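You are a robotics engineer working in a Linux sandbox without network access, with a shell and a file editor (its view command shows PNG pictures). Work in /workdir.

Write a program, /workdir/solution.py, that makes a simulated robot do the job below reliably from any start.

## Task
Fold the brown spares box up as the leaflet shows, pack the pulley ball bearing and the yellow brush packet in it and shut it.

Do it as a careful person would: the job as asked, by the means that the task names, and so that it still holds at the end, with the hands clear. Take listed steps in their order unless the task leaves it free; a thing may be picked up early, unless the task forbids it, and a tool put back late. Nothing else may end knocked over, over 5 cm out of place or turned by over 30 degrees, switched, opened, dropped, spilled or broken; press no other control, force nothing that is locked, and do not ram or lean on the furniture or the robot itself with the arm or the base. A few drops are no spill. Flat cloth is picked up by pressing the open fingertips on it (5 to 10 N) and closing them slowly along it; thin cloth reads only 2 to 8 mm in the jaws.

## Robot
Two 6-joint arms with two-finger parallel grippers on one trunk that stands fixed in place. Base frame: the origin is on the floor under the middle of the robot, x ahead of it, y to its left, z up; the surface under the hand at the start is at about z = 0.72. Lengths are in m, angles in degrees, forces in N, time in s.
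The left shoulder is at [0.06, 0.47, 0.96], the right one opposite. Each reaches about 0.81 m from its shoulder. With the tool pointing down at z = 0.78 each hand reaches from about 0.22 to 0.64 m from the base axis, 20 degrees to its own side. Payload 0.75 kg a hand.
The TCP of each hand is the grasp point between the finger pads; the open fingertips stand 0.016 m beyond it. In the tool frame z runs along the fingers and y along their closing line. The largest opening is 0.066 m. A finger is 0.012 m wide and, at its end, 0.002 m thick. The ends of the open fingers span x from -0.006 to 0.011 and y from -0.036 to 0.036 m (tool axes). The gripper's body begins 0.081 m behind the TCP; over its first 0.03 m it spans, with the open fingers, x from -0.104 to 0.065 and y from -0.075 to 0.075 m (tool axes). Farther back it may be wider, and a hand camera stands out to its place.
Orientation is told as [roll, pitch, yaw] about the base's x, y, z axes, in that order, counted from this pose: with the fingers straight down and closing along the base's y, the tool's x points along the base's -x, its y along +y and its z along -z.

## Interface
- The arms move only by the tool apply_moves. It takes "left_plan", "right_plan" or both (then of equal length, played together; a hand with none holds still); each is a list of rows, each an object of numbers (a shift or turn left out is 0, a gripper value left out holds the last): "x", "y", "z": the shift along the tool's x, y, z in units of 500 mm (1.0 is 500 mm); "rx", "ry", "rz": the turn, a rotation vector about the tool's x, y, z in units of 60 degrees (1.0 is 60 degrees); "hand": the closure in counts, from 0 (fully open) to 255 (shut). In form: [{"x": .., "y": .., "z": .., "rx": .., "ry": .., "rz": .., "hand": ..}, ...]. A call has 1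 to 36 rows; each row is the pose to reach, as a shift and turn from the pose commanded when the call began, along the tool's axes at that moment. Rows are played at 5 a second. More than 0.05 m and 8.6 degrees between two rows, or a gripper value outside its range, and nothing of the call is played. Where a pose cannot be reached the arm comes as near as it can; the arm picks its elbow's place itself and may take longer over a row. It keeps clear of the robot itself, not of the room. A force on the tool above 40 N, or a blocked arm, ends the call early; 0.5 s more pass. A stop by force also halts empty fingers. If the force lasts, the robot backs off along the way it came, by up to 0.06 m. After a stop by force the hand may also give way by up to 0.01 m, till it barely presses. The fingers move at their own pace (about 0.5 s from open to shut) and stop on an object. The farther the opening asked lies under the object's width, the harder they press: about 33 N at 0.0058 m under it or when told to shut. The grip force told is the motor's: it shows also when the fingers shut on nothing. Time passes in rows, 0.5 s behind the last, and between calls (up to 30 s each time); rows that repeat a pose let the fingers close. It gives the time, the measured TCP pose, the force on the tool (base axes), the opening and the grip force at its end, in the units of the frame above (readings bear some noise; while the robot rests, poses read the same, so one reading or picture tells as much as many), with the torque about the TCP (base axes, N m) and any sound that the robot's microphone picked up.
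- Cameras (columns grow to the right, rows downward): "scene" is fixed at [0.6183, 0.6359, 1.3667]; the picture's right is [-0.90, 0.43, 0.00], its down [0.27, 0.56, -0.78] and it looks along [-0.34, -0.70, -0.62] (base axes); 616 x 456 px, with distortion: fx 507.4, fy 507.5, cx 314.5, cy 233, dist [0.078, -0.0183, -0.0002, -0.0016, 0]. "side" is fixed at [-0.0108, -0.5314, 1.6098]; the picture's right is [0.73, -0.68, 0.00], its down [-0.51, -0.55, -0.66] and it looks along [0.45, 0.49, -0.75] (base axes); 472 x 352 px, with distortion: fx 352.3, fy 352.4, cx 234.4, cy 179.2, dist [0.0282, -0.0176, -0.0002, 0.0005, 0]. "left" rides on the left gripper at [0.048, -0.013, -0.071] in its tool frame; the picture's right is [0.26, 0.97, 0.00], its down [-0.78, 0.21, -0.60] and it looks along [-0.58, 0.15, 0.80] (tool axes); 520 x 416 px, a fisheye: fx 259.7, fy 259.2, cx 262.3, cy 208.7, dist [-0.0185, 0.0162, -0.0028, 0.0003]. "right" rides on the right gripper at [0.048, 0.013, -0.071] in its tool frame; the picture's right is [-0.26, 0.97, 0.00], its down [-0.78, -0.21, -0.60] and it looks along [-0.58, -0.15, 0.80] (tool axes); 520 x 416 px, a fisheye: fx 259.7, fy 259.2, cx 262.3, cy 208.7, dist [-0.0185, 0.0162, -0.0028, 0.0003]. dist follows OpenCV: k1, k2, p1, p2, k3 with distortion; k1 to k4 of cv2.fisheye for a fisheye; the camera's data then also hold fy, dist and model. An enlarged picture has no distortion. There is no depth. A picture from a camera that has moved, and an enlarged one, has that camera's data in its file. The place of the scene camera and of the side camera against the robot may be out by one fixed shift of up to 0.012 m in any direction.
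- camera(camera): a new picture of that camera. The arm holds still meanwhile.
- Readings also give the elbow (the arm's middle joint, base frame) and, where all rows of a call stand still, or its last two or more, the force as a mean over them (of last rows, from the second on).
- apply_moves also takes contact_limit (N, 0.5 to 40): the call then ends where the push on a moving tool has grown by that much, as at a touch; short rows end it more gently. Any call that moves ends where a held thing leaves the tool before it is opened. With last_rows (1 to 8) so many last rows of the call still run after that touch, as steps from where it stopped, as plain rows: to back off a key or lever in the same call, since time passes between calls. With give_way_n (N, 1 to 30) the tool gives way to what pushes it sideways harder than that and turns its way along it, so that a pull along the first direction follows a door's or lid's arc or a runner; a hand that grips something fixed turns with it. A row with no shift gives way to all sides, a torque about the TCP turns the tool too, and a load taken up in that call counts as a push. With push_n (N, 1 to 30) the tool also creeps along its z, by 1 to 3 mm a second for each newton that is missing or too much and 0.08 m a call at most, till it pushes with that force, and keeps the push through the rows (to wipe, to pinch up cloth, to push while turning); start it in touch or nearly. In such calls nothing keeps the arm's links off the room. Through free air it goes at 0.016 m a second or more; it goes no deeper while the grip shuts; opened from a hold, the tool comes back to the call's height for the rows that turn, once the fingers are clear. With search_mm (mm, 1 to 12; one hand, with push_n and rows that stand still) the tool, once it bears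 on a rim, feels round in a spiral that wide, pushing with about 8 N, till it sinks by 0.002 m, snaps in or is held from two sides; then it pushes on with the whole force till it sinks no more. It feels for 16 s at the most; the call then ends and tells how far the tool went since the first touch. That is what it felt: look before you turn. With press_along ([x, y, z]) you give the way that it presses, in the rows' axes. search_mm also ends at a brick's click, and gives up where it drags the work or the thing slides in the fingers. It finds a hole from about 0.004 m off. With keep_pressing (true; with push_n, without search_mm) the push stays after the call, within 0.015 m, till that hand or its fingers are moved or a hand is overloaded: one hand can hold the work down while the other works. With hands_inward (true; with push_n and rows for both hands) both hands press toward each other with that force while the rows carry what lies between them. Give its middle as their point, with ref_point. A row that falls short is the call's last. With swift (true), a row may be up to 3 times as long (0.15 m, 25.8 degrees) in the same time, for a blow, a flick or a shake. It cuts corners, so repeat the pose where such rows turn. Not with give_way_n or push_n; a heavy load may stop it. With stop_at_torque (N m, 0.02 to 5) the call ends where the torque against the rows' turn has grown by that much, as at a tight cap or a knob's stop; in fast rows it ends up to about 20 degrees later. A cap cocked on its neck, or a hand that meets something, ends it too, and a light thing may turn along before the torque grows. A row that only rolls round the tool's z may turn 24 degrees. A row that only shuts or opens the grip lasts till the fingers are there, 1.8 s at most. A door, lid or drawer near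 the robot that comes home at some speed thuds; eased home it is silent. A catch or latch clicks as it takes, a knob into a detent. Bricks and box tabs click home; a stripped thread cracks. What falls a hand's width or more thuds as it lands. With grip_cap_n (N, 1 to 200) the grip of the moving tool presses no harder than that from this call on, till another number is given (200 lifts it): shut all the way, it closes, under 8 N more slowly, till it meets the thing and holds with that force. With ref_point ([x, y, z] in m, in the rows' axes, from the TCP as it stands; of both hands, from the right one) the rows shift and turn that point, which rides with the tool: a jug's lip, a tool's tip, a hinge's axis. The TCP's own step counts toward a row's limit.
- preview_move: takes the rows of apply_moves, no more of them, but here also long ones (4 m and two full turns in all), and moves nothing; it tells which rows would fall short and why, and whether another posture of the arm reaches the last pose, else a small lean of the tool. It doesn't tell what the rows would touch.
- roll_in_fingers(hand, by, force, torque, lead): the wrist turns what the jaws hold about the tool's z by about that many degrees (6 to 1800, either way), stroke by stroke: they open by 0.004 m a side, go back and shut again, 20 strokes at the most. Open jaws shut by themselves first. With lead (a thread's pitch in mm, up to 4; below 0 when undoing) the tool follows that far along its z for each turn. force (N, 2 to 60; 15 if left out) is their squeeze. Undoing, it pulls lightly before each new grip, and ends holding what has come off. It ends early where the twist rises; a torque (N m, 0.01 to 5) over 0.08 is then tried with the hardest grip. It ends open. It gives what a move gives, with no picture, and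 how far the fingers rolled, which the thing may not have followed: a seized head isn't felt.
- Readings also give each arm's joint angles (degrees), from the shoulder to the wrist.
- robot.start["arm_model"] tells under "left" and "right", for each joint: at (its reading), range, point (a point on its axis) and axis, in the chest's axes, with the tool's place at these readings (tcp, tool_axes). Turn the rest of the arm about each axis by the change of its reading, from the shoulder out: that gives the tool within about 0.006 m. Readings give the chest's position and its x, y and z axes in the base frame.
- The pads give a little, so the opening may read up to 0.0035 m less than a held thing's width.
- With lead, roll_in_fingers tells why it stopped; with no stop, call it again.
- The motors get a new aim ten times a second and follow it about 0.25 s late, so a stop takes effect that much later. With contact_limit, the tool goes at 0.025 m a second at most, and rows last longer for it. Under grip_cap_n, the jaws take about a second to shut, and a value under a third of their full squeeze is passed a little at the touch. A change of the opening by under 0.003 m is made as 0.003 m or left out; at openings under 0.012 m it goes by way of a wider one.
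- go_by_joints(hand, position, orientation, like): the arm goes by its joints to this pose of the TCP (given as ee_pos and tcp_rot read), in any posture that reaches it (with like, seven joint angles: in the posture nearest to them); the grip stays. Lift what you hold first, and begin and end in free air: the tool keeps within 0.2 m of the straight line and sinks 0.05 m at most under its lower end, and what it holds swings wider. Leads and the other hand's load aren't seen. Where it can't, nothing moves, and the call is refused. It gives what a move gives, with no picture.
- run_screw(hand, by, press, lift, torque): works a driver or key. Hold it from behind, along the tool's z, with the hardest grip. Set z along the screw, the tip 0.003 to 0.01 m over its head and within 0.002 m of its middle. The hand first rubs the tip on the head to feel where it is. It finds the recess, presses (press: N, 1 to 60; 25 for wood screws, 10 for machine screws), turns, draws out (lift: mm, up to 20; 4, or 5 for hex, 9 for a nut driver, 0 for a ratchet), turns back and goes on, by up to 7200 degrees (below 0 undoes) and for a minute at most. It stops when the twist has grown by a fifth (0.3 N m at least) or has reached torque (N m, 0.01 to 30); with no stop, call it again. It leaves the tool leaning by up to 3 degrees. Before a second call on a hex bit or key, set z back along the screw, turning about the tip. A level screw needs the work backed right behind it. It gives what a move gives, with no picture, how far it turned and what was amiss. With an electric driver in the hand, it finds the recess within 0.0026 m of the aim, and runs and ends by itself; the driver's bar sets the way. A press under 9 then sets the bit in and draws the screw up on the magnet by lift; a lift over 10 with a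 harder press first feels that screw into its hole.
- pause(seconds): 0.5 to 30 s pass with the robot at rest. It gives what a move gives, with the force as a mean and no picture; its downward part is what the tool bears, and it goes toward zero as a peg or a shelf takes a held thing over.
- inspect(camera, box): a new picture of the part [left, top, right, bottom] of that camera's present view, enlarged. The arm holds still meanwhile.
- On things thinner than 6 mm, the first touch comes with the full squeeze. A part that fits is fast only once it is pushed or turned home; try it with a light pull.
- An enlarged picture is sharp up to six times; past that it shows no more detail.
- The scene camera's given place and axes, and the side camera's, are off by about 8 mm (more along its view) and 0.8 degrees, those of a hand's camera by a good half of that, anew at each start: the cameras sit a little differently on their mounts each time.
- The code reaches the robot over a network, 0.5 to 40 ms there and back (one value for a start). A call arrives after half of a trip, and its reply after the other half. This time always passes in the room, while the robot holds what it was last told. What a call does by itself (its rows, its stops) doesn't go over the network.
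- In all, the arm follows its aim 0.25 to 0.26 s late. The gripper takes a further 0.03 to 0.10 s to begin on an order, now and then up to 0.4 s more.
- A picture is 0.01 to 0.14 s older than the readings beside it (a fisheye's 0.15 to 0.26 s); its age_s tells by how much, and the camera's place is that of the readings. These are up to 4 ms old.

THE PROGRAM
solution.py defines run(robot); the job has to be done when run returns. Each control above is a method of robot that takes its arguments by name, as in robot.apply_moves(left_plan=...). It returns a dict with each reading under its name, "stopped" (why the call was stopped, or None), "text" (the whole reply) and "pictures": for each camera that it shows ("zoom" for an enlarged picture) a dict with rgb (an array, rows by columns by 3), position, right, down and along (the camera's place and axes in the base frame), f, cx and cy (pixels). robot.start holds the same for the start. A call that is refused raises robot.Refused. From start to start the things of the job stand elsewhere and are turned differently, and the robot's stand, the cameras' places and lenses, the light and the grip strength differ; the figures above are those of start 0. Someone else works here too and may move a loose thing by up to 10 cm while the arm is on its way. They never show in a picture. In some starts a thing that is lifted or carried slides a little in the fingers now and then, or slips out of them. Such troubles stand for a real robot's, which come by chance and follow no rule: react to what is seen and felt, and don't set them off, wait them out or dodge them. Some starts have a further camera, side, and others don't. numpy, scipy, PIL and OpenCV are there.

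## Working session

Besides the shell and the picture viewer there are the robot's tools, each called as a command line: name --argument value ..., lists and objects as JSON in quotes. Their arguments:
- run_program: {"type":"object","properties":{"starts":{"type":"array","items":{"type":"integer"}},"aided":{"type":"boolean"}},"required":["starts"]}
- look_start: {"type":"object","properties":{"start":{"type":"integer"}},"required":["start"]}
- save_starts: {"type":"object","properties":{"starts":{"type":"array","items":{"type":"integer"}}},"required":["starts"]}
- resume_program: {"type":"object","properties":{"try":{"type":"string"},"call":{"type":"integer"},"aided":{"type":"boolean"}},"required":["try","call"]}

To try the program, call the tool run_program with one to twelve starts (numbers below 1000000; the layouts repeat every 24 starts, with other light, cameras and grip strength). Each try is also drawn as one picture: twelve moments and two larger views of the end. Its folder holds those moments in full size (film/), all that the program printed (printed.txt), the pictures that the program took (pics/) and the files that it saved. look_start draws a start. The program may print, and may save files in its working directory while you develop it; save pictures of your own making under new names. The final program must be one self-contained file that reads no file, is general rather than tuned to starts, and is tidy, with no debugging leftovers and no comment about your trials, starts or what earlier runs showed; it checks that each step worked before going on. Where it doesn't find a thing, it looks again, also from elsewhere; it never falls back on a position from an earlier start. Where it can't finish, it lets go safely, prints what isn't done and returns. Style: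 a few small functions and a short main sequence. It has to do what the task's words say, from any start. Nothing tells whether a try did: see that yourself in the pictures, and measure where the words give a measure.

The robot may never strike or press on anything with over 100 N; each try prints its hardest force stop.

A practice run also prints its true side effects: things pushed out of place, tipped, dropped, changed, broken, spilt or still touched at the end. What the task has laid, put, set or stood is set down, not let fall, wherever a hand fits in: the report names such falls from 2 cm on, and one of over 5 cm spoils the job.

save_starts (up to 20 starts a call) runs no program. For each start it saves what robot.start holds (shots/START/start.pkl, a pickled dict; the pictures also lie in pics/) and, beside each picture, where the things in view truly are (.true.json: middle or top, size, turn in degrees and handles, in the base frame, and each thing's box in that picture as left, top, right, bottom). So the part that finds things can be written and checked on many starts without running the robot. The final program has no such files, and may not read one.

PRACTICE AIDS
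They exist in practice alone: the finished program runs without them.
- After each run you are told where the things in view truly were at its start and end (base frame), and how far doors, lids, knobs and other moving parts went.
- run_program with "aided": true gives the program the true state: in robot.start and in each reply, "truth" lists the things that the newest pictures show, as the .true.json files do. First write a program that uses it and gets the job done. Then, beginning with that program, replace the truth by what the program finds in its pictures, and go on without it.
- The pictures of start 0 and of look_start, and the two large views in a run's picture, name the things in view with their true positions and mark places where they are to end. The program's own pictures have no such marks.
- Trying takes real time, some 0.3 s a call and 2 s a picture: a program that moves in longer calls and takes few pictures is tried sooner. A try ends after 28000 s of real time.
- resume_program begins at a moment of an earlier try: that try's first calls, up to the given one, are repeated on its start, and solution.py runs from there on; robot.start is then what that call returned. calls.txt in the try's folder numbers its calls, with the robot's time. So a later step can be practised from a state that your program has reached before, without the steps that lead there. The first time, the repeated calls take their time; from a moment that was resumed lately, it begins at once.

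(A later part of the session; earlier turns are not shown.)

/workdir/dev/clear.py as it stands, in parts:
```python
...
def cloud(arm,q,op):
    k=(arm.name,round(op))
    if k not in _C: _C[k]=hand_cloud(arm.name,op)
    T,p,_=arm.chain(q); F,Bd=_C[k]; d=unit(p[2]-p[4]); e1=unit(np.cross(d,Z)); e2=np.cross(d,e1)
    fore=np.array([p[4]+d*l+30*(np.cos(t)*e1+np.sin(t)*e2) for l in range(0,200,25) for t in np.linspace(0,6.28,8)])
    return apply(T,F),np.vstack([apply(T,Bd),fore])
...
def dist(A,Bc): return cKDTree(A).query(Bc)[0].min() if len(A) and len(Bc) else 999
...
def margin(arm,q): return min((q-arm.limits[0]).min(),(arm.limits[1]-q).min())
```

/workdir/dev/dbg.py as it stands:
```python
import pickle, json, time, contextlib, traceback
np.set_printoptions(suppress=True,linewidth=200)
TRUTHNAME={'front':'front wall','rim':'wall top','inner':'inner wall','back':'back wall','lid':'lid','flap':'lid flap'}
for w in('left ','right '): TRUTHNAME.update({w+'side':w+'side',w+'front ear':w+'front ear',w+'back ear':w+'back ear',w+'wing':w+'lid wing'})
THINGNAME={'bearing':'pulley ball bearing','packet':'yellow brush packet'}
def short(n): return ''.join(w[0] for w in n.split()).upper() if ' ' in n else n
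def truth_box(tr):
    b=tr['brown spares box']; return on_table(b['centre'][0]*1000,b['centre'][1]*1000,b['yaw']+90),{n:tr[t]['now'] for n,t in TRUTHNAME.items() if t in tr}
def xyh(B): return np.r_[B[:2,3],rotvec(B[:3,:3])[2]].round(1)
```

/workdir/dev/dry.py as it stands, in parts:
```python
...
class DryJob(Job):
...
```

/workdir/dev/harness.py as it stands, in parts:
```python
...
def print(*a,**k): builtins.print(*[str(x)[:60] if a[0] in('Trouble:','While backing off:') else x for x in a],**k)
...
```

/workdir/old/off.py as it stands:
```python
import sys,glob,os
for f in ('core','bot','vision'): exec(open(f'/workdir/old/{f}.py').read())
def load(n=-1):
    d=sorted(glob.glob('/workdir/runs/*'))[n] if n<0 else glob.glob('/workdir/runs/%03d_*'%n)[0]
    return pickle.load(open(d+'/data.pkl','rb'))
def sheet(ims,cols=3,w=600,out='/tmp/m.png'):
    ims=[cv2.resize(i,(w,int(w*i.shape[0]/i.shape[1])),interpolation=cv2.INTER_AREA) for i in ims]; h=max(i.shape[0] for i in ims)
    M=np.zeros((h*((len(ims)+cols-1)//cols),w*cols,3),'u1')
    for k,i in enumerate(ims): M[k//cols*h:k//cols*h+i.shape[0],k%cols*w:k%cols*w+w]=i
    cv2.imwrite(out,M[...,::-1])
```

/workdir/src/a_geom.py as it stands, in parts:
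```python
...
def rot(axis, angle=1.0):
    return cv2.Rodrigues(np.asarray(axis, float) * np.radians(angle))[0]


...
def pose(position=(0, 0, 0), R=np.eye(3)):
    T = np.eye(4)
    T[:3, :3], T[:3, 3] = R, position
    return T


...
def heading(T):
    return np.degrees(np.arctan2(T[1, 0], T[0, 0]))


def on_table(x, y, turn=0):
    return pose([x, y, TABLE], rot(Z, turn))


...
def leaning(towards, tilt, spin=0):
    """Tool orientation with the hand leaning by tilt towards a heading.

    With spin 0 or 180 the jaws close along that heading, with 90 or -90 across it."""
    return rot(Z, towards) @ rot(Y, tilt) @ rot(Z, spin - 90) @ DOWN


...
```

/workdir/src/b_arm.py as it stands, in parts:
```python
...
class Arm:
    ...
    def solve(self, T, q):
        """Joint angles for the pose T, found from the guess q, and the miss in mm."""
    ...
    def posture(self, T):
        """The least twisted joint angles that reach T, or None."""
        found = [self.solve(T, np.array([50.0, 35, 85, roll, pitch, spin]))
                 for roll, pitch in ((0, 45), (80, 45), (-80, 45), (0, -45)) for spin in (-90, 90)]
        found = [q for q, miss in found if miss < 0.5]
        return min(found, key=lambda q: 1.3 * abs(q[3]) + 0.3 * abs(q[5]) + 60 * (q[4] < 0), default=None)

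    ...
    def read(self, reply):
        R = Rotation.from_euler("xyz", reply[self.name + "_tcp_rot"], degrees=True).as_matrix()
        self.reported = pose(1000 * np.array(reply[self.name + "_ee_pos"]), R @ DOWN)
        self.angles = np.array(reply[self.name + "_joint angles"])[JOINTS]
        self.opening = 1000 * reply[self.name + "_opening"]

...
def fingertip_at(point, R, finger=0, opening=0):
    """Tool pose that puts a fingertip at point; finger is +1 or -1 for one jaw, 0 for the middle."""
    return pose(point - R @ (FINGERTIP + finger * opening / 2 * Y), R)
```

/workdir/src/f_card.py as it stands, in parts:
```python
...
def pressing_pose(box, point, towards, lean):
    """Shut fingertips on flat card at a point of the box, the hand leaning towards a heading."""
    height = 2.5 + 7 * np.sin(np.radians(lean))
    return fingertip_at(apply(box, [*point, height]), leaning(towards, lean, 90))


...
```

```bash
cd /workdir && cat > /tmp/dry2.py <<'E'
exec(open('/workdir/dev/dry.py').read())
j=DryJob((335,20,90)); R=j.hands.right; L=j.hands.left
for place in ((335,20,90),(345,35,90),(335,0,90),(335,20,100),(335,0,105)):
    B=on_table(*place); frame=B@pose([-61.5,0,0],rot(Z,180)); out=[]
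    held=pressing_pose(B,(45,0),heading(B),40); ql=L.posture(held); CL=np.vstack(cloud(L,ql,0))
    q=R.posture(frame@fingertip_at(np.array([39,0,3]),leaning(0,0,180)))
    for slope in range(100,141,5):
        T=frame@fingertip_at(np.array([39,0,3]),leaning(0,90-slope,180)); q,miss=R.solve(T,q)
        C=cloud(R,q,3); out.append('%d:m%.0f l%.0f h%.0f'%(slope,miss,margin(R,q),dist(np.vstack(C),CL)))
    print(place,*out,q.round())
E
python /tmp/dry2.py
```

```text
(335, 20, 90) 100:m0 l21 h62 105:m0 l18 h54 110:m0 l14 h49 115:m0 l10 h48 120:m0 l5 h37 125:m3 l0 h28 130:m62 l0 h6 135:m133 l0 h21 140:m222 l0 h103 [ 64.  70.   2. -34. 126.  44.]
(345, 35, 90) 100:m0 l18 h62 105:m0 l14 h54 110:m0 l10 h49 115:m0 l5 h48 120:m5 l0 h38 125:m70 l0 h20 130:m202 l0 h111 135:m205 l0 h107 140:m140 l0 h107 [ 63.  70.   2. -27. 126.  54.]
(335, 0, 90) 100:m0 l24 h62 105:m0 l21 h54 110:m0 l17 h49 115:m0 l14 h48 120:m0 l10 h37 125:m0 l5 h27 130:m3 l0 h12 135:m57 l0 h15 140:m122 l0 h11 [ 63.  70.  32. -23. 115.  61.]
(335, 20, 100) 100:m0 l20 h62 105:m0 l17 h54 110:m0 l13 h49 115:m0 l10 h48 120:m0 l5 h37 125:m0 l0 h27 130:m51 l0 h15 135:m120 l0 h14 140:m241 l0 h118 [ 65.  70.   2. -50. 126.  21.]
(335, 0, 105) 100:m0 l22 h62 105:m0 l19 h54 110:m0 l16 h49 115:m0 l13 h48 120:m0 l10 h37 125:m0 l6 h27 130:m0 l1 h11 135:m35 l0 h14 140:m79 l0 h5 [ 64.  70.  32. -32. 109.  49.]
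```

```bash
cd /workdir && cat build.sh && wc -l src/*.py && cat src/f_card.py
```

```text
#!/bin/bash
# build.sh final | build.sh LAST [RUN STEP [exp.py]]
cd /workdir; cat src/*.py > solution.py
[ "$1" = final ] && exit
{ echo; echo "LAST=$1"; [ -n "$2" ] && echo "RESUME=('$2',$3)" || echo "RESUME=None"; cat dev/dbg.py dev/harness.py $4; } >> solution.py
  105 src/a_geom.py
  239 src/b_arm.py
   87 src/c_blank.py
  272 src/d_vision.py
  123 src/e_job.py
  260 src/f_card.py
  134 src/g_lid.py
   72 src/h_things.py
   82 src/i_main.py
 1374 total
# ---------------------------------------------------------------- handling the card

# crease: (u, v, outward heading); width: from there to the free edge; hold: (u, v, lean) of the other hand;
# bend: how far it is bent so that it springs back to rest; dwell: seconds for the crease to set
Fold = namedtuple("Fold", "worker spin lean crease width hold bend dwell rest")
FOLDS = {"left side": Fold("left", 0, 40, (0, 81.5, 90), 39.1, (0, 0, 40), 144, 8, 87),
         "right side": Fold("right", 180, 40, (0, -81.5, -90), 39.1, (0, 0, 40), 144, 8, 87),
         "front": Fold("right", 180, 40, (-61.5, 0, 180), 82.5, (10, 0, 40), 105, 3, 39),
         "flap": Fold("left", 0, 25, (213.5, 5, 0), 31, (124, -25, 28), 100, 0, 49),
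         "left wing": Fold("left", 0, 25, (168, 77, 90), 31.6, (160, -20, 32), 154, 8, 97),
         "right wing": Fold("right", 0, 25, (168, -77, -90), 31.6, (160, 40, 30), 154, 8, 97)}
WALL = 39.1
LID = 112.9
EAR_BEND = 150
# rolling the inner wall: the hand's lean and opening, the leading fingertip's place and the force that it exerts
ROLL = ((15, 60, 65, 90), (28, 60, 55, 48), (40, 60, 18, 60, -2, 0), (46, 56, -4, 63, -2, 0),
        (46, 46, -14, 55, -2, -3), (46, 37, -18, 46, -1, -6), (46, 31, -17, 38, 0, -10), (46, 28, -16, 33, 0, -18),
        (46, 28, -16, 33, 0, -22), (30, 23, -17, 25, 0, -8), (15, 18, -14, 23), (0, 14, -11, 24))


def pressing_pose(box, point, towards, lean):
    """Shut fingertips on flat card at a point of the box, the hand leaning towards a heading."""
    height = 2.5 + 7 * np.sin(np.radians(lean))
    return fingertip_at(apply(box, [*point, height]), leaning(towards, lean, 90))


def press(hands, poses, force):
    hands.play({arm: arm.line(up(T, 8)) + arm.line(T, step=3) + arm.line(T, -force * Z, least=3)
                for arm, T in poses.items()})


def let_go(hands, *arms):
    hands.play({arm: arm.line(T := arm.goal, least=2) + arm.line(up(T, 6), step=3) + arm.line(up(T, 50))
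                for arm in arms})


def pinch(hands, arm, grasp):
    """Go down over upright card and shut the fingers on it."""
    hands.move(arm, grasp, step=10)
    hands.grip(arm, 0)
    check_pinch(arm)


def check_pinch(arm):
    if not 0.6 < arm.opening < 6:
        raise Trouble(f"the {arm.name} hand has no hold of the card")


class Stroke:
    """One fingertip moving in the upright plane across a crease: x outwards from the crease, z up."""

    def __init__(self, hands, arm, frame, spin, lean, opening, outer=True):
        self.hands, self.arm, self.frame, self.lean, self.opening = hands, arm, frame, lean, opening
        self.R, self.finger = leaning(0, lean, spin), 1 if (spin == 0) == outer else -1

    def at(self, x, z):
        return self.frame @ fingertip_at(np.array([x, 0, z]), self.R, self.finger, self.opening)

    def tip(self):
        return apply(inv(self.frame) @ self.arm.pose, FINGERTIP + self.finger * self.opening / 2 * Y)[::2]

    def line(self, x, z, fx=0, fz=0, **pace):
        return self.arm.line(self.at(x, z), self.frame[:3, :3] @ [fx, 0, fz], **pace)

    def go(self, *steps, **pace):
        """Each step is (x, z) or (x, z, force along x, force along z); a pressing other hand braces against it."""
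        holder = self.hands.other(self.arm)
        commands = {self.arm: [], holder: []}
        for step in steps:
            commands[self.arm] += (rows := self.line(*step, **pace))
            brace = holder.force[2] * Z - self.arm.force * (0.5, 0.5, 0) * (holder.force[2] < 0)
            commands[holder] += holder.line(holder.goal, brace, least=len(rows))
        self.hands.play(commands)

    def rub_up(self, width, radius, end):
        """Press on the cut edge of card that lies on the table and take it up along an arc to the angle end.

        Its crease then keeps enough of a bend for a finger to get under it."""
        self.go((width + 5, 10))
        self.go((width + 4, 0), (width + 4, 0, 0, -4), step=3, least=2)
        table = self.tip()[1]
        self.go((width, table, -8, -3), least=5)
        pivot, lift = self.tip() - (radius, 0), 0
        for angle in np.arange(6, end + 10, 6.2):
            aim = np.add(arc(radius, angle), (pivot[0], table))
            push = min(8 / np.cos(np.radians(angle)), 10 if angle < 45 else 8.5)
            self.go((*aim, *np.add(arc(-push, angle), arc(lift, angle + 90))), least=3)
            x, z = self.tip() - pivot
            if np.hypot(x, z) < radius - 5 or np.degrees(np.arctan2(z, x)) > end:
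                break
            lift += np.clip((0.7 if angle < 45 else 0.15) * np.dot(aim - self.tip(), arc(1, angle + 90)), -2, 2)
        here = self.tip()
        self.go(here + (0, 1), here + arc(10, angle) + (0, 2), (width + 12, here[1] + 8), least=2)

    def push_over(self, width, radius, end, dwell):
        """From behind a panel's raised edge, bend it to the angle end and keep it there while the crease sets."""
        def behind(angle):
            reach = np.interp(angle, (10, 45), (width, radius))
            x, z = np.subtract(arc(reach, angle), arc(9, max(90 - self.lean, angle))) + arc(HALF, angle - 90)
            return x, max(z + HALF, 6 if angle < 90 else 0)

        angles = np.linspace(800 / width, end, int(end * width / 250))
        self.go((width + 3, 6), step=5)
        self.go(*[(*behind(a), *np.add(arc(min(4, 180 / radius), a + 90), arc(-3 * (a < 55), a))) for a in angles])
        self.hands.wait(dwell)
        self.go(*[behind(a) for a in angles[::-2] if a > 30], (width + 10, 25), (width + 20, 70))


def edge_height(job, name):
    """How high the free edge of a panel stands; the front wall ends in the inner wall."""
    return blank_shape(np.eye(4), job.angles)[list(PANELS).index(name.replace("front", "inner")), :, 2].max()


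def fold_panel(job, name):
    """Hold the blank down with one hand; with the other, lift a flat panel's edge or bend a lifted panel over."""
    hands, fold, angle = job.hands, FOLDS[name], job.angles.get(name, 0)
    worker = getattr(hands, fold.worker)
    holder = hands.other(worker)
    frame = job.box @ pose([*fold.crease[:2], 0], rot(Z, fold.crease[2]))
    missed = name in job.bends and angle < 25       # a finger has failed to get under the edge
    flat = missed or edge_height(job, name) < 8 + fold.width / 15
    stroke = Stroke(hands, worker, frame, fold.spin, *((15, 40) if flat else (fold.lean, 50)))
    held = pressing_pose(job.box, fold.hold[:2], heading(frame) + 180, fold.hold[2])
    job.arrive({holder: up(held, 55), worker: stroke.at(fold.width + 20, 60)}, (0, stroke.opening))
    press(hands, {holder: held}, 20)
    if flat:
        job.bends.pop(name, None)
        stroke.rub_up(fold.width, *((fold.width - WALL, 54) if name == "front" else (fold.width, 38)))
    else:
        fell_short = name in job.bends and angle > 0.75 * fold.rest
        job.bends[name] = min(168, job.bends[name] + (fold.rest - angle) / 0.6) if fell_short else fold.bend
        stroke.go((fold.width + 12, 22))
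        stroke.push_over(fold.width, min(fold.width, 66), job.bends[name], fold.dwell)
    let_go(hands, holder)
    job.angles[name] = 15 if flat else fold.rest


def fold_ear(job, ear):
    """Pinch an ear of a raised side and turn it about its crease."""
    def on_panel(name, angles):
        return job.box @ panel_frames(angles)[list(PANELS).index(name)]

    hands, (side, (u, _), *_) = job.hands, PANELS[ear]
    worker, holder = (hands.left, hands.right) if u > 0 else (hands.right, hands.left)
    turns, options = np.linspace(job.angles[ear], EAR_BEND, 26), []
    for spin in (0, 180):
        point = np.array([u + 34 * np.sign(u), PANELS[side][1][1], 26])
        grasp = inv(on_panel(side, {side: 90})) @ job.box @ fingertip_at(point, leaning(90, 0, spin))
        options.append((worker, [on_panel(ear, {side: 86, ear: a}) @ grasp for a in turns]))
    path = job.easiest(options)[1]
    held = pressing_pose(job.box, (-85 * np.sign(u), 0), 90 * holder.side, 35)
    job.arrive({holder: up(held, 55), worker: up(path[0], 45)}, (0, 36))
    press(hands, {holder: held}, 12)
    pinch(hands, worker, path[0])
    hands.move(worker, path, turn=7.5)
    check_pinch(worker)
    hands.wait(10)
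    hands.move(worker, [T for T, a in zip(path, turns) if a > 85][::-1], turn=7.5)
    hands.grip(worker, 24)
    let_go(hands, worker, holder)
    job.angles[ear] = 89


def crease_rim(hands, frame, front, slope):
    """Pinch the inner wall and the narrow rim together and bend them over, so that the rim's crease gives first."""
    def holding(front, slope, depth=1):
        x, z = np.add(arc(WALL, front), arc(depth, slope))
        return frame @ fingertip_at(np.array([x, 0, z + HALF]), leaning(0, 90 - slope, 180))

    arm = hands.right
    hands.move(arm, [holding(front, slope, 60), holding(front, slope, 10)], step=12)
    arm.jaws = 14
    hands.move(arm, holding(70, 85, 4), step=5, turn=4)
    pinch(hands, arm, holding(70, 85))
    hands.move(arm, [holding(*pair) for pair in ((50, 95), (30, 105), (12, 110), (12, 110), (40, 95))], turn=4, least=5)
    check_pinch(arm)
    hands.grip(arm, 60)
    hands.move(arm, holding(40, 95, 60), step=10)


def roll_wall(job, _):
    """Roll the inner wall over the ears, squeeze it home and rub it down till its tabs click in.

    One finger backs the front wall; the other leads the inner wall round and bears down on the rim."""
    hands, worker, holder = job.hands, job.hands.right, job.hands.left
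    frame, clicks = job.box @ pose([-61.5, 0, 0], rot(Z, 180)), job.hands.clicks
    front, bend = job.angles["front"], job.angles["rim"] + job.angles["inner"]

    def leading(lean, opening):
        return Stroke(hands, worker, frame, 180, lean, opening, outer=False)

    held = pressing_pose(job.box, (45, 0), heading(job.box), 40)
    job.arrive({holder: up(held, 55), worker: leading(15, 60).at(60, 105)}, (0, 60))
    press(hands, {holder: held}, 15)
    if bend < 55:
        crease_rim(hands, frame, front, min(front + 0.9 * bend, 105))
    for lean, worker.jaws, *step in ROLL:
        leading(lean, worker.jaws).go(step, step=6, turn=4, least=4)
    squeeze, foot = leading(0, 9), apply(frame, [-4, 0, 11])
    for cap in (9, 9, 13, 16):
        hands.grip(worker, 0)
        if worker.opening < 5:
            raise Trouble("the inner wall has sprung back")
        squeezing = worker.goal
        for rock in (8, -6, 8, -6):
            if worker.opening > 10.5:      # the tabs stick on the floor
                hands.move(worker, [about(foot, frame[:3, 1], rock) @ squeezing, squeezing], turn=2)
        hands.grip(worker, 0, cap=cap)
        squeeze.go((-7.5, 21, 0, -2 * cap), (-7.5, 13, 0, -2 * cap), (-7.5, 13), least=4)
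        if hands.clicks >= clicks + 2:
            break
        hands.grip(worker, 15)
        squeeze.go((-8, 24), least=5)
    job.locked = job.locked or hands.clicks > clicks
    hands.grip(worker, 30)
    let_go(hands, worker, holder)
    job.angles.update(front=89, rim=80, inner=99)


def slide_blank(job, goal):
    """Slide the flat blank under the fingertips of both hands."""
    hands, turn = job.hands, np.clip(gap(job.box, goal)[5], -85, 85)
    goal = on_table(*goal[:2, 3], heading(job.box) + turn)
    across = np.array(arc(103, 90 - heading(job.box) - turn / 2))
    paths = {arm: [pressing_pose(B, (20, 0) + arm.side * across, 90 * arm.side, 25) for B in between(job.box, goal, 30)]
             for arm in hands.arms}
    job.arrive({arm: up(path[0], 40) for arm, path in paths.items()}, (0, 0))
    press(hands, {arm: path[0] for arm, path in paths.items()}, 8)
    hands.play({arm: [row for a, b in zip(path, path[1:]) for row in arm.line(b, 5 * unit(gap(a, b)[:3]) - 8 * Z)]
                for arm, path in paths.items()})
    let_go(hands, *hands.arms)
    job.box = goal


def shift_box(job, goal):
    """Slide the box by one of its raised sides."""
    hands, options = job.hands, []
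    for side, v in (("left side", 82), ("right side", -82)):
        for lean in (0, 18, -18) if job.angles.get(side, 0) > 70 else ():
            for spin in (90, -90):
                grasp = fingertip_at(np.array([1.7 * lean, v, 22]), leaning(0, lean, spin))
                options += [(arm, [B @ grasp for B in between(job.box, goal, 5)]) for arm in hands.arms]
    arm, path = job.easiest(options)
    job.arrive({arm: up(path[0], 45)}, [36])
    pinch(hands, arm, path[0])
    hands.move(arm, path, step=10, turn=4)
    hands.grip(arm, 30)
    let_go(hands, arm)
    job.box = goal


def bring_box(job, place):
    for _ in range(3):
        if apart(job.box, place) < 18 and abs(gap(job.box, place)[5]) < 7:
            return
        has_side = max(job.angles.get(side, 0) for side in ("left side", "right side")) > 70
        (shift_box if has_side else slide_blank)(job, place)
        job.look()
```

```bash
cd /workdir && cat src/a_geom.py src/b_arm.py
```

```text
"""Fold the spares box as the leaflet shows, pack the bearing and the packet, shut the lid.

Lengths are in mm, angles in degrees, forces in N; poses are 4x4 matrices.
The box frame has its origin on the table under the middle of the floor panel,
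x towards the lid and y to the left.
"""
import re
from collections import namedtuple
from itertools import product

import cv2
import numpy as np
from scipy.ndimage import binary_opening, distance_transform_edt, gaussian_filter1d, map_coordinates, maximum_filter1d
from scipy.optimize import least_squares
from scipy.spatial.transform import Rotation

X, Y, Z = np.eye(3)
DOWN = np.diag([-1.0, 1.0, -1.0])
TABLE = 720.0


class Trouble(Exception):
    """A step did not go as planned."""


# ---------------------------------------------------------------- geometry

def unit(v):
    return np.asarray(v, float) / np.linalg.norm(v)


def rot(axis, angle=1.0):
    return cv2.Rodrigues(np.asarray(axis, float) * np.radians(angle))[0]


def rotvec(R):
    return np.degrees(Rotation.from_matrix(R).as_rotvec())


def pose(position=(0, 0, 0), R=np.eye(3)):
    T = np.eye(4)
    T[:3, :3], T[:3, 3] = R, position
    return T


def inv(T):
    return pose(-T[:3, :3].T @ T[:3, 3], T[:3, :3].T)


def apply(T, points):
    return np.asarray(points, float) @ T[:3, :3].T + T[:3, 3]


def about(point, axis, angle):
    R = rot(axis, angle)
    return pose(point - R @ point, R)


def nudged(T, d):
    """T shifted by d[:3] and turned about its own origin by the rotation vector d[3:]."""
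    return pose(T[:3, 3] + d[:3], rot(d[3:]) @ T[:3, :3])


def gap(A, B):
    """The nudge that takes A to B."""
    return np.r_[B[:3, 3] - A[:3, 3], rotvec(B[:3, :3] @ A[:3, :3].T)]


def between(A, B, count):
    return [nudged(A, gap(A, B) * share) for share in np.linspace(0, 1, count)]


def up(T, height):
    return nudged(T, np.r_[0, 0, height, 0, 0, 0])


def apart(A, B):
    """The distance between two poses, seen from above."""
    return np.linalg.norm((A - B)[:2, 3])


def heading(T):
    return np.degrees(np.arctan2(T[1, 0], T[0, 0]))


def on_table(x, y, turn=0):
    return pose([x, y, TABLE], rot(Z, turn))


def from_axes(position_m, axes):
    U, _, V = np.linalg.svd(np.array(axes).T)
    return pose(1000 * np.array(position_m), U @ V)


def leaning(towards, tilt, spin=0):
    """Tool orientation with the hand leaning by tilt towards a heading.

    With spin 0 or 180 the jaws close along that heading, with 90 or -90 across it."""
    return rot(Z, towards) @ rot(Y, tilt) @ rot(Z, spin - 90) @ DOWN


def arc(radius, angle):
    return radius * np.cos(np.radians(angle)), radius * np.sin(np.radians(angle))


# ---------------------------------------------------------------- arms

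JOINTS = [0, 1, 3, 4, 5, 6]                           # the third reading is a dummy
STIFFNESS = np.array([45, 265, 227, 50, 90, 10.0])    # N m / rad
FRICTION = np.array([0.15, 0.82, 0.44, 0.15, 0.22, 0.18])  # lag of a moving joint, degrees
SAG = np.array([0, 2.3, 1.85, 0, 0, 0]) / 1000        # degrees per mm of lever to the wrist
SINK = np.array([0, 0.55, 0.05, 0, 0, 0])             # how far the joints sink after a stop
WIDE = 66.0
FINGERTIP = np.array([2.0, 0, 16])
HAND_CORNERS = np.array([(x, y, z) for xs, ys, zs in (((-22, 22), (-75, 75), (-111, -81)),
                                                      ((-122, 65), (-25, 25), (-150, -90)))
                         for x in xs for y in ys for z in zs])
PLATFORM = 190, 835                                   # front and top of the robot's own deck
NO_FORCE = np.zeros(3)
PARK = np.array([25, -5, 110, 0, 75, 0.0])


class Arm:
    """One arm: its kinematics, its calibration and what it was last told."""

    def __init__(self, start, name):
        model = start["arm_model"][name]
        chest = from_axes(start["chest position"], start["chest axes"])
        self.name, self.side = name, 1 if name == "left" else -1
        self.zero = np.array(model["at"])[JOINTS]
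        self.limits = np.array(model["range"])[JOINTS].T
        self.points = apply(chest, 1000 * np.array(model["point"])[JOINTS])
        self.axes = [chest[:3, :3] @ unit(model["axis"][j]) for j in JOINTS]
        self.tool = chest @ from_axes(model["tcp"], model["tool_axes"])
        self.offset = np.zeros(6)      # true joint angles less their readings
        self.mount = np.eye(4)         # true camera pose in the frame of the reported one
        self.unsure = True             # of the pose that the motors hold
        self.read(start)
        self.camera = inv(self.reported) @ camera_pose(start["pictures"][name])
        self.reset(self.reported)

    def chain(self, q):
        """Tool pose, and point and axis of each joint, at the angles q."""
        T, points, axes = np.eye(4), [], []
        for point, axis, turn in zip(self.points, self.axes, q - self.zero):
            points.append(apply(T, point))
            axes.append(T[:3, :3] @ axis)
            T = T @ about(point, axis, turn)
        return T @ self.tool, np.array(points), np.array(axes)

    def forward(self, q):
        return self.chain(np.asarray(q, float))[0]

    def eye(self, readings):
        """The true pose of the hand's camera."""
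        return self.forward(readings + self.offset) @ self.camera @ self.mount

    def solve(self, T, q):
        """Joint angles for the pose T, found from the guess q, and the miss in mm."""
        weight = np.array([1, 1, 1, 3.5, 3.5, 3.5])
        for _ in range(50):
            F, points, axes = self.chain(q)
            miss = gap(F, T) * weight
            if np.linalg.norm(miss) < 0.02:
                break
            J = np.c_[np.radians(np.cross(axes, F[:3, 3] - points)), axes] * weight
            step = np.linalg.solve(J @ J.T + 0.003 * np.eye(6), J @ miss)
            q = np.clip(q + step * min(1, 20 / np.abs(step).max()), *self.limits)
        return q, np.linalg.norm(miss)

    def posture(self, T):
        """The least twisted joint angles that reach T, or None."""
        found = [self.solve(T, np.array([50.0, 35, 85, roll, pitch, spin]))
                 for roll, pitch in ((0, 45), (80, 45), (-80, 45), (0, -45)) for spin in (-90, 90)]
        found = [q for q, miss in found if miss < 0.5]
        return min(found, key=lambda q: 1.3 * abs(q[3]) + 0.3 * abs(q[5]) + 60 * (q[4] < 0), default=None)

    def ease(self, poses, room):
        """The least margin, in about degrees, that the arm keeps on its way through the poses.

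        room is a map of the distance to whatever stands on the table."""
        q, margins = self.posture(poses[0]), []
        for T in poses if q is not None else ():
            q, miss = self.solve(T, q)
            x, _, z = (corners := apply(T, HAND_CORNERS)).T
            deck = np.maximum(x - PLATFORM[0], z - PLATFORM[1]).min()
            clear = (read_map(room, corners) + 0.2 * (z - TABLE)).min()
            margins += [*(q - self.limits[0]), *(self.limits[1] - q), abs(q[4]) - 10, (q[2] - 40) / 2,
                        deck / 2, clear / 3, 50 - 50 * miss]
        return min(margins, default=-999)

    def read(self, reply):
        R = Rotation.from_euler("xyz", reply[self.name + "_tcp_rot"], degrees=True).as_matrix()
        self.reported = pose(1000 * np.array(reply[self.name + "_ee_pos"]), R @ DOWN)
        self.angles = np.array(reply[self.name + "_joint angles"])[JOINTS]
        self.opening = 1000 * reply[self.name + "_opening"]

    @property
    def pose(self):
        """Where the tool truly is."""
        return self.forward(self.angles + self.offset)

    def reset(self, sent):
        """Start planning afresh from the readings; sent is the pose that the motors hold."""
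        self.sent, self.goal_q, self.goal = sent, self.angles + self.offset, self.pose
        self.drift, self.force, self.jaws = np.zeros(6), NO_FORCE, self.opening

    def command(self, q, force):
        """The pose to send so that the soft joints come to q while the fingertips exert force."""
        self.drift = np.clip(self.drift + (q - self.goal_q) / 0.12, -1, 1)
        self.goal_q, self.force = q, force
        self.goal, points, axes = self.chain(q)
        torque = np.cross(axes, apply(self.goal, FINGERTIP) - points) @ force / 1000
        sag = SAG * (np.cross(axes, points[4] - points) @ -Z)
        give = np.degrees(torque / STIFFNESS) + FRICTION * self.drift - sag
        return self.forward(q - self.offset + give)

    def line(self, targets, force=NO_FORCE, step=20, turn=6, least=1):
        """Commands for straight moves through the targets, with the force ramped over the first."""
        commands = []
        for target in np.reshape(targets, (-1, 4, 4)):
            begin, force_before = self.goal, self.force
            d = gap(begin, target)
            n = int(max(least, np.ceil(np.linalg.norm(d[:3]) / step), np.ceil(np.linalg.norm(d[3:]) / turn)))
            for share in np.arange(1, n + 1) / n:
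                q, miss = self.solve(nudged(begin, d * share), self.goal_q)
                if miss > 4:
                    raise Trouble(f"the {self.name} arm cannot reach {target[:3, 3].round()}")
                commands.append(self.command(q, force_before + (force - force_before) * share))
        return commands

    def raised(self, q, height):
        """Joint angles like q, but with the tool at least at a height above the table."""
        T = self.forward(q)
        return self.solve(up(T, max(0, TABLE + height - T[2, 3])), q)[0]

    def swing(self, q):
        """Commands for a move through free air, straight in the joints."""
        begin, share = self.goal_q, np.linspace(0, 1, 9)
        path = [self.forward(begin + (q - begin) * s) for s in share]
        steps = np.array([gap(a, b) for a, b in zip(path, path[1:])]).reshape(-1, 2, 3)
        n = int(0.99 + max(8 * (np.linalg.norm(steps, axis=2) / [30, 6.5]).max(), np.abs(q - begin).max() / 10))
        return [self.command(begin + (q - begin) * (i + 1) / n, NO_FORCE) for i in range(n)]


def short_steps(begin, poses):
    """The poses, with more put in between wherever one row could not make the step."""
    rows = []
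    for a, b in zip([begin, *poses], poses):
        d = gap(a, b)
        rows += between(a, b, 2 + int(max(np.linalg.norm(d[:3]) / 45, np.linalg.norm(d[3:]) / 8.3)))[1:]
    return rows


class Hands:
    """The two arms and the calls that move them."""

    def __init__(self, robot):
        self.robot, self.clicks = robot, 0
        self.left, self.right = self.arms = Arm(robot.start, "left"), Arm(robot.start, "right")

    def other(self, arm):
        return self.left if arm is self.right else self.right

    def wait(self, seconds):
        if seconds:
            self.take(self.robot.pause(seconds=seconds))

    def take(self, reply):
        self.clicks += (reply.get("heard") or "").count("click")
        for arm in self.arms:
            arm.read(reply)
        return reply

    def jump(self, arm, q):
        """Go to the joint angles q with the robot's own planner; this also fixes the commanded pose."""
        T = arm.forward(q - arm.offset)
        rpy = Rotation.from_matrix(T[:3, :3] @ DOWN).as_euler("xyz", degrees=True)
        self.take(self.robot.go_by_joints(hand=arm.name, position=(T[:3, 3] / 1000).tolist(),
                                          orientation=rpy.tolist(), like=np.insert(q, 2, 0).tolist()))
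        arm.reset(T)
        arm.unsure = False

    def play(self, commands, carrying=False, **options):
        """Play lists of commanded poses, given per arm, together."""
        while any(commands.values()):
            commands = {arm: short_steps(arm.sent, poses or [arm.sent]) for arm, poses in commands.items()}
            count, plans = min(36, max(map(len, commands.values()))), {}
            for arm, poses in commands.items():
                poses += poses[-1:] * (count - len(poses))
                steps = [gap(np.eye(4), inv(arm.sent) @ T) / [500, 500, 500, 60, 60, 60] for T in poses[:count]]
                closure = float(np.clip(255 * (1 - arm.jaws / WIDE), 0, 255))
                plans[arm.name + "_plan"] = [dict(zip(("x", "y", "z", "rx", "ry", "rz"), s.tolist()), hand=closure)
                                             for s in steps]
                arm.sent = poses[count - 1]
            reply = self.take(self.robot.apply_moves(**plans, **options))
            stopped = reply["stopped"] or next((key for key in reply if "out of reach" in key), None)
            if stopped:
                count = int(re.search(r"row (\d+)|$", stopped)[1] or count) - 1
                for arm in self.arms:
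                    commands.setdefault(arm, [arm.sent] * (count + 1))
                    arm.sent, arm.unsure = arm.forward(arm.angles - SINK), True
                if carrying or "left the tool" not in stopped:     # card may give way between the jaws
                    for arm in self.arms:
                        arm.reset(arm.sent)
                    raise Trouble(stopped)
            commands = {arm: poses[count:] for arm, poses in commands.items()}

    def move(self, arm, targets, force=NO_FORCE, carrying=False, **pace):
        self.play({arm: arm.line(targets, force, **pace)}, carrying)

    def grip(self, arm, opening, cap=200):
        arm.jaws = opening
        self.play({arm: [arm.sent] * 4}, grip_cap_n=cap)

    def picture(self, arm):
        """A picture from the hand's camera, with the joint readings that go with it."""
        self.wait(0.5)
        picture = self.robot.camera(camera=arm.name)["pictures"][arm.name]
        readings = arm.solve(camera_pose(picture) @ inv(arm.camera), arm.angles)[0]
        return dict(without_fingers(picture, arm), arm=arm, readings=readings)

    def back_off(self):
        """Stop pushing, let go and draw both hands back from whatever they touch."""
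        for arm in self.arms:
            arm.reset(arm.sent)
            arm.unsure = True
        for wider, back, lift in ((0, 0, 0), (20, 0, 0), (0, 25, 10), (0, 0, 40)):
            commands = {}
            for arm in self.arms:
                arm.jaws = min(WIDE, arm.jaws + wider * (arm.jaws > 0.6))
                q = arm.solve(up(arm.goal @ pose(-back * Z), lift), arm.goal_q)[0]
                commands[arm] = arm.swing(q) + 2 * [arm.command(q, NO_FORCE)]
            try:
                self.play(commands)
            except (Trouble, self.robot.Refused) as trouble:
                print("While backing off:", trouble)


def fingertip_at(point, R, finger=0, opening=0):
    """Tool pose that puts a fingertip at point; finger is +1 or -1 for one jaw, 0 for the middle."""
    return pose(point - R @ (FINGERTIP + finger * opening / 2 * Y), R)
```

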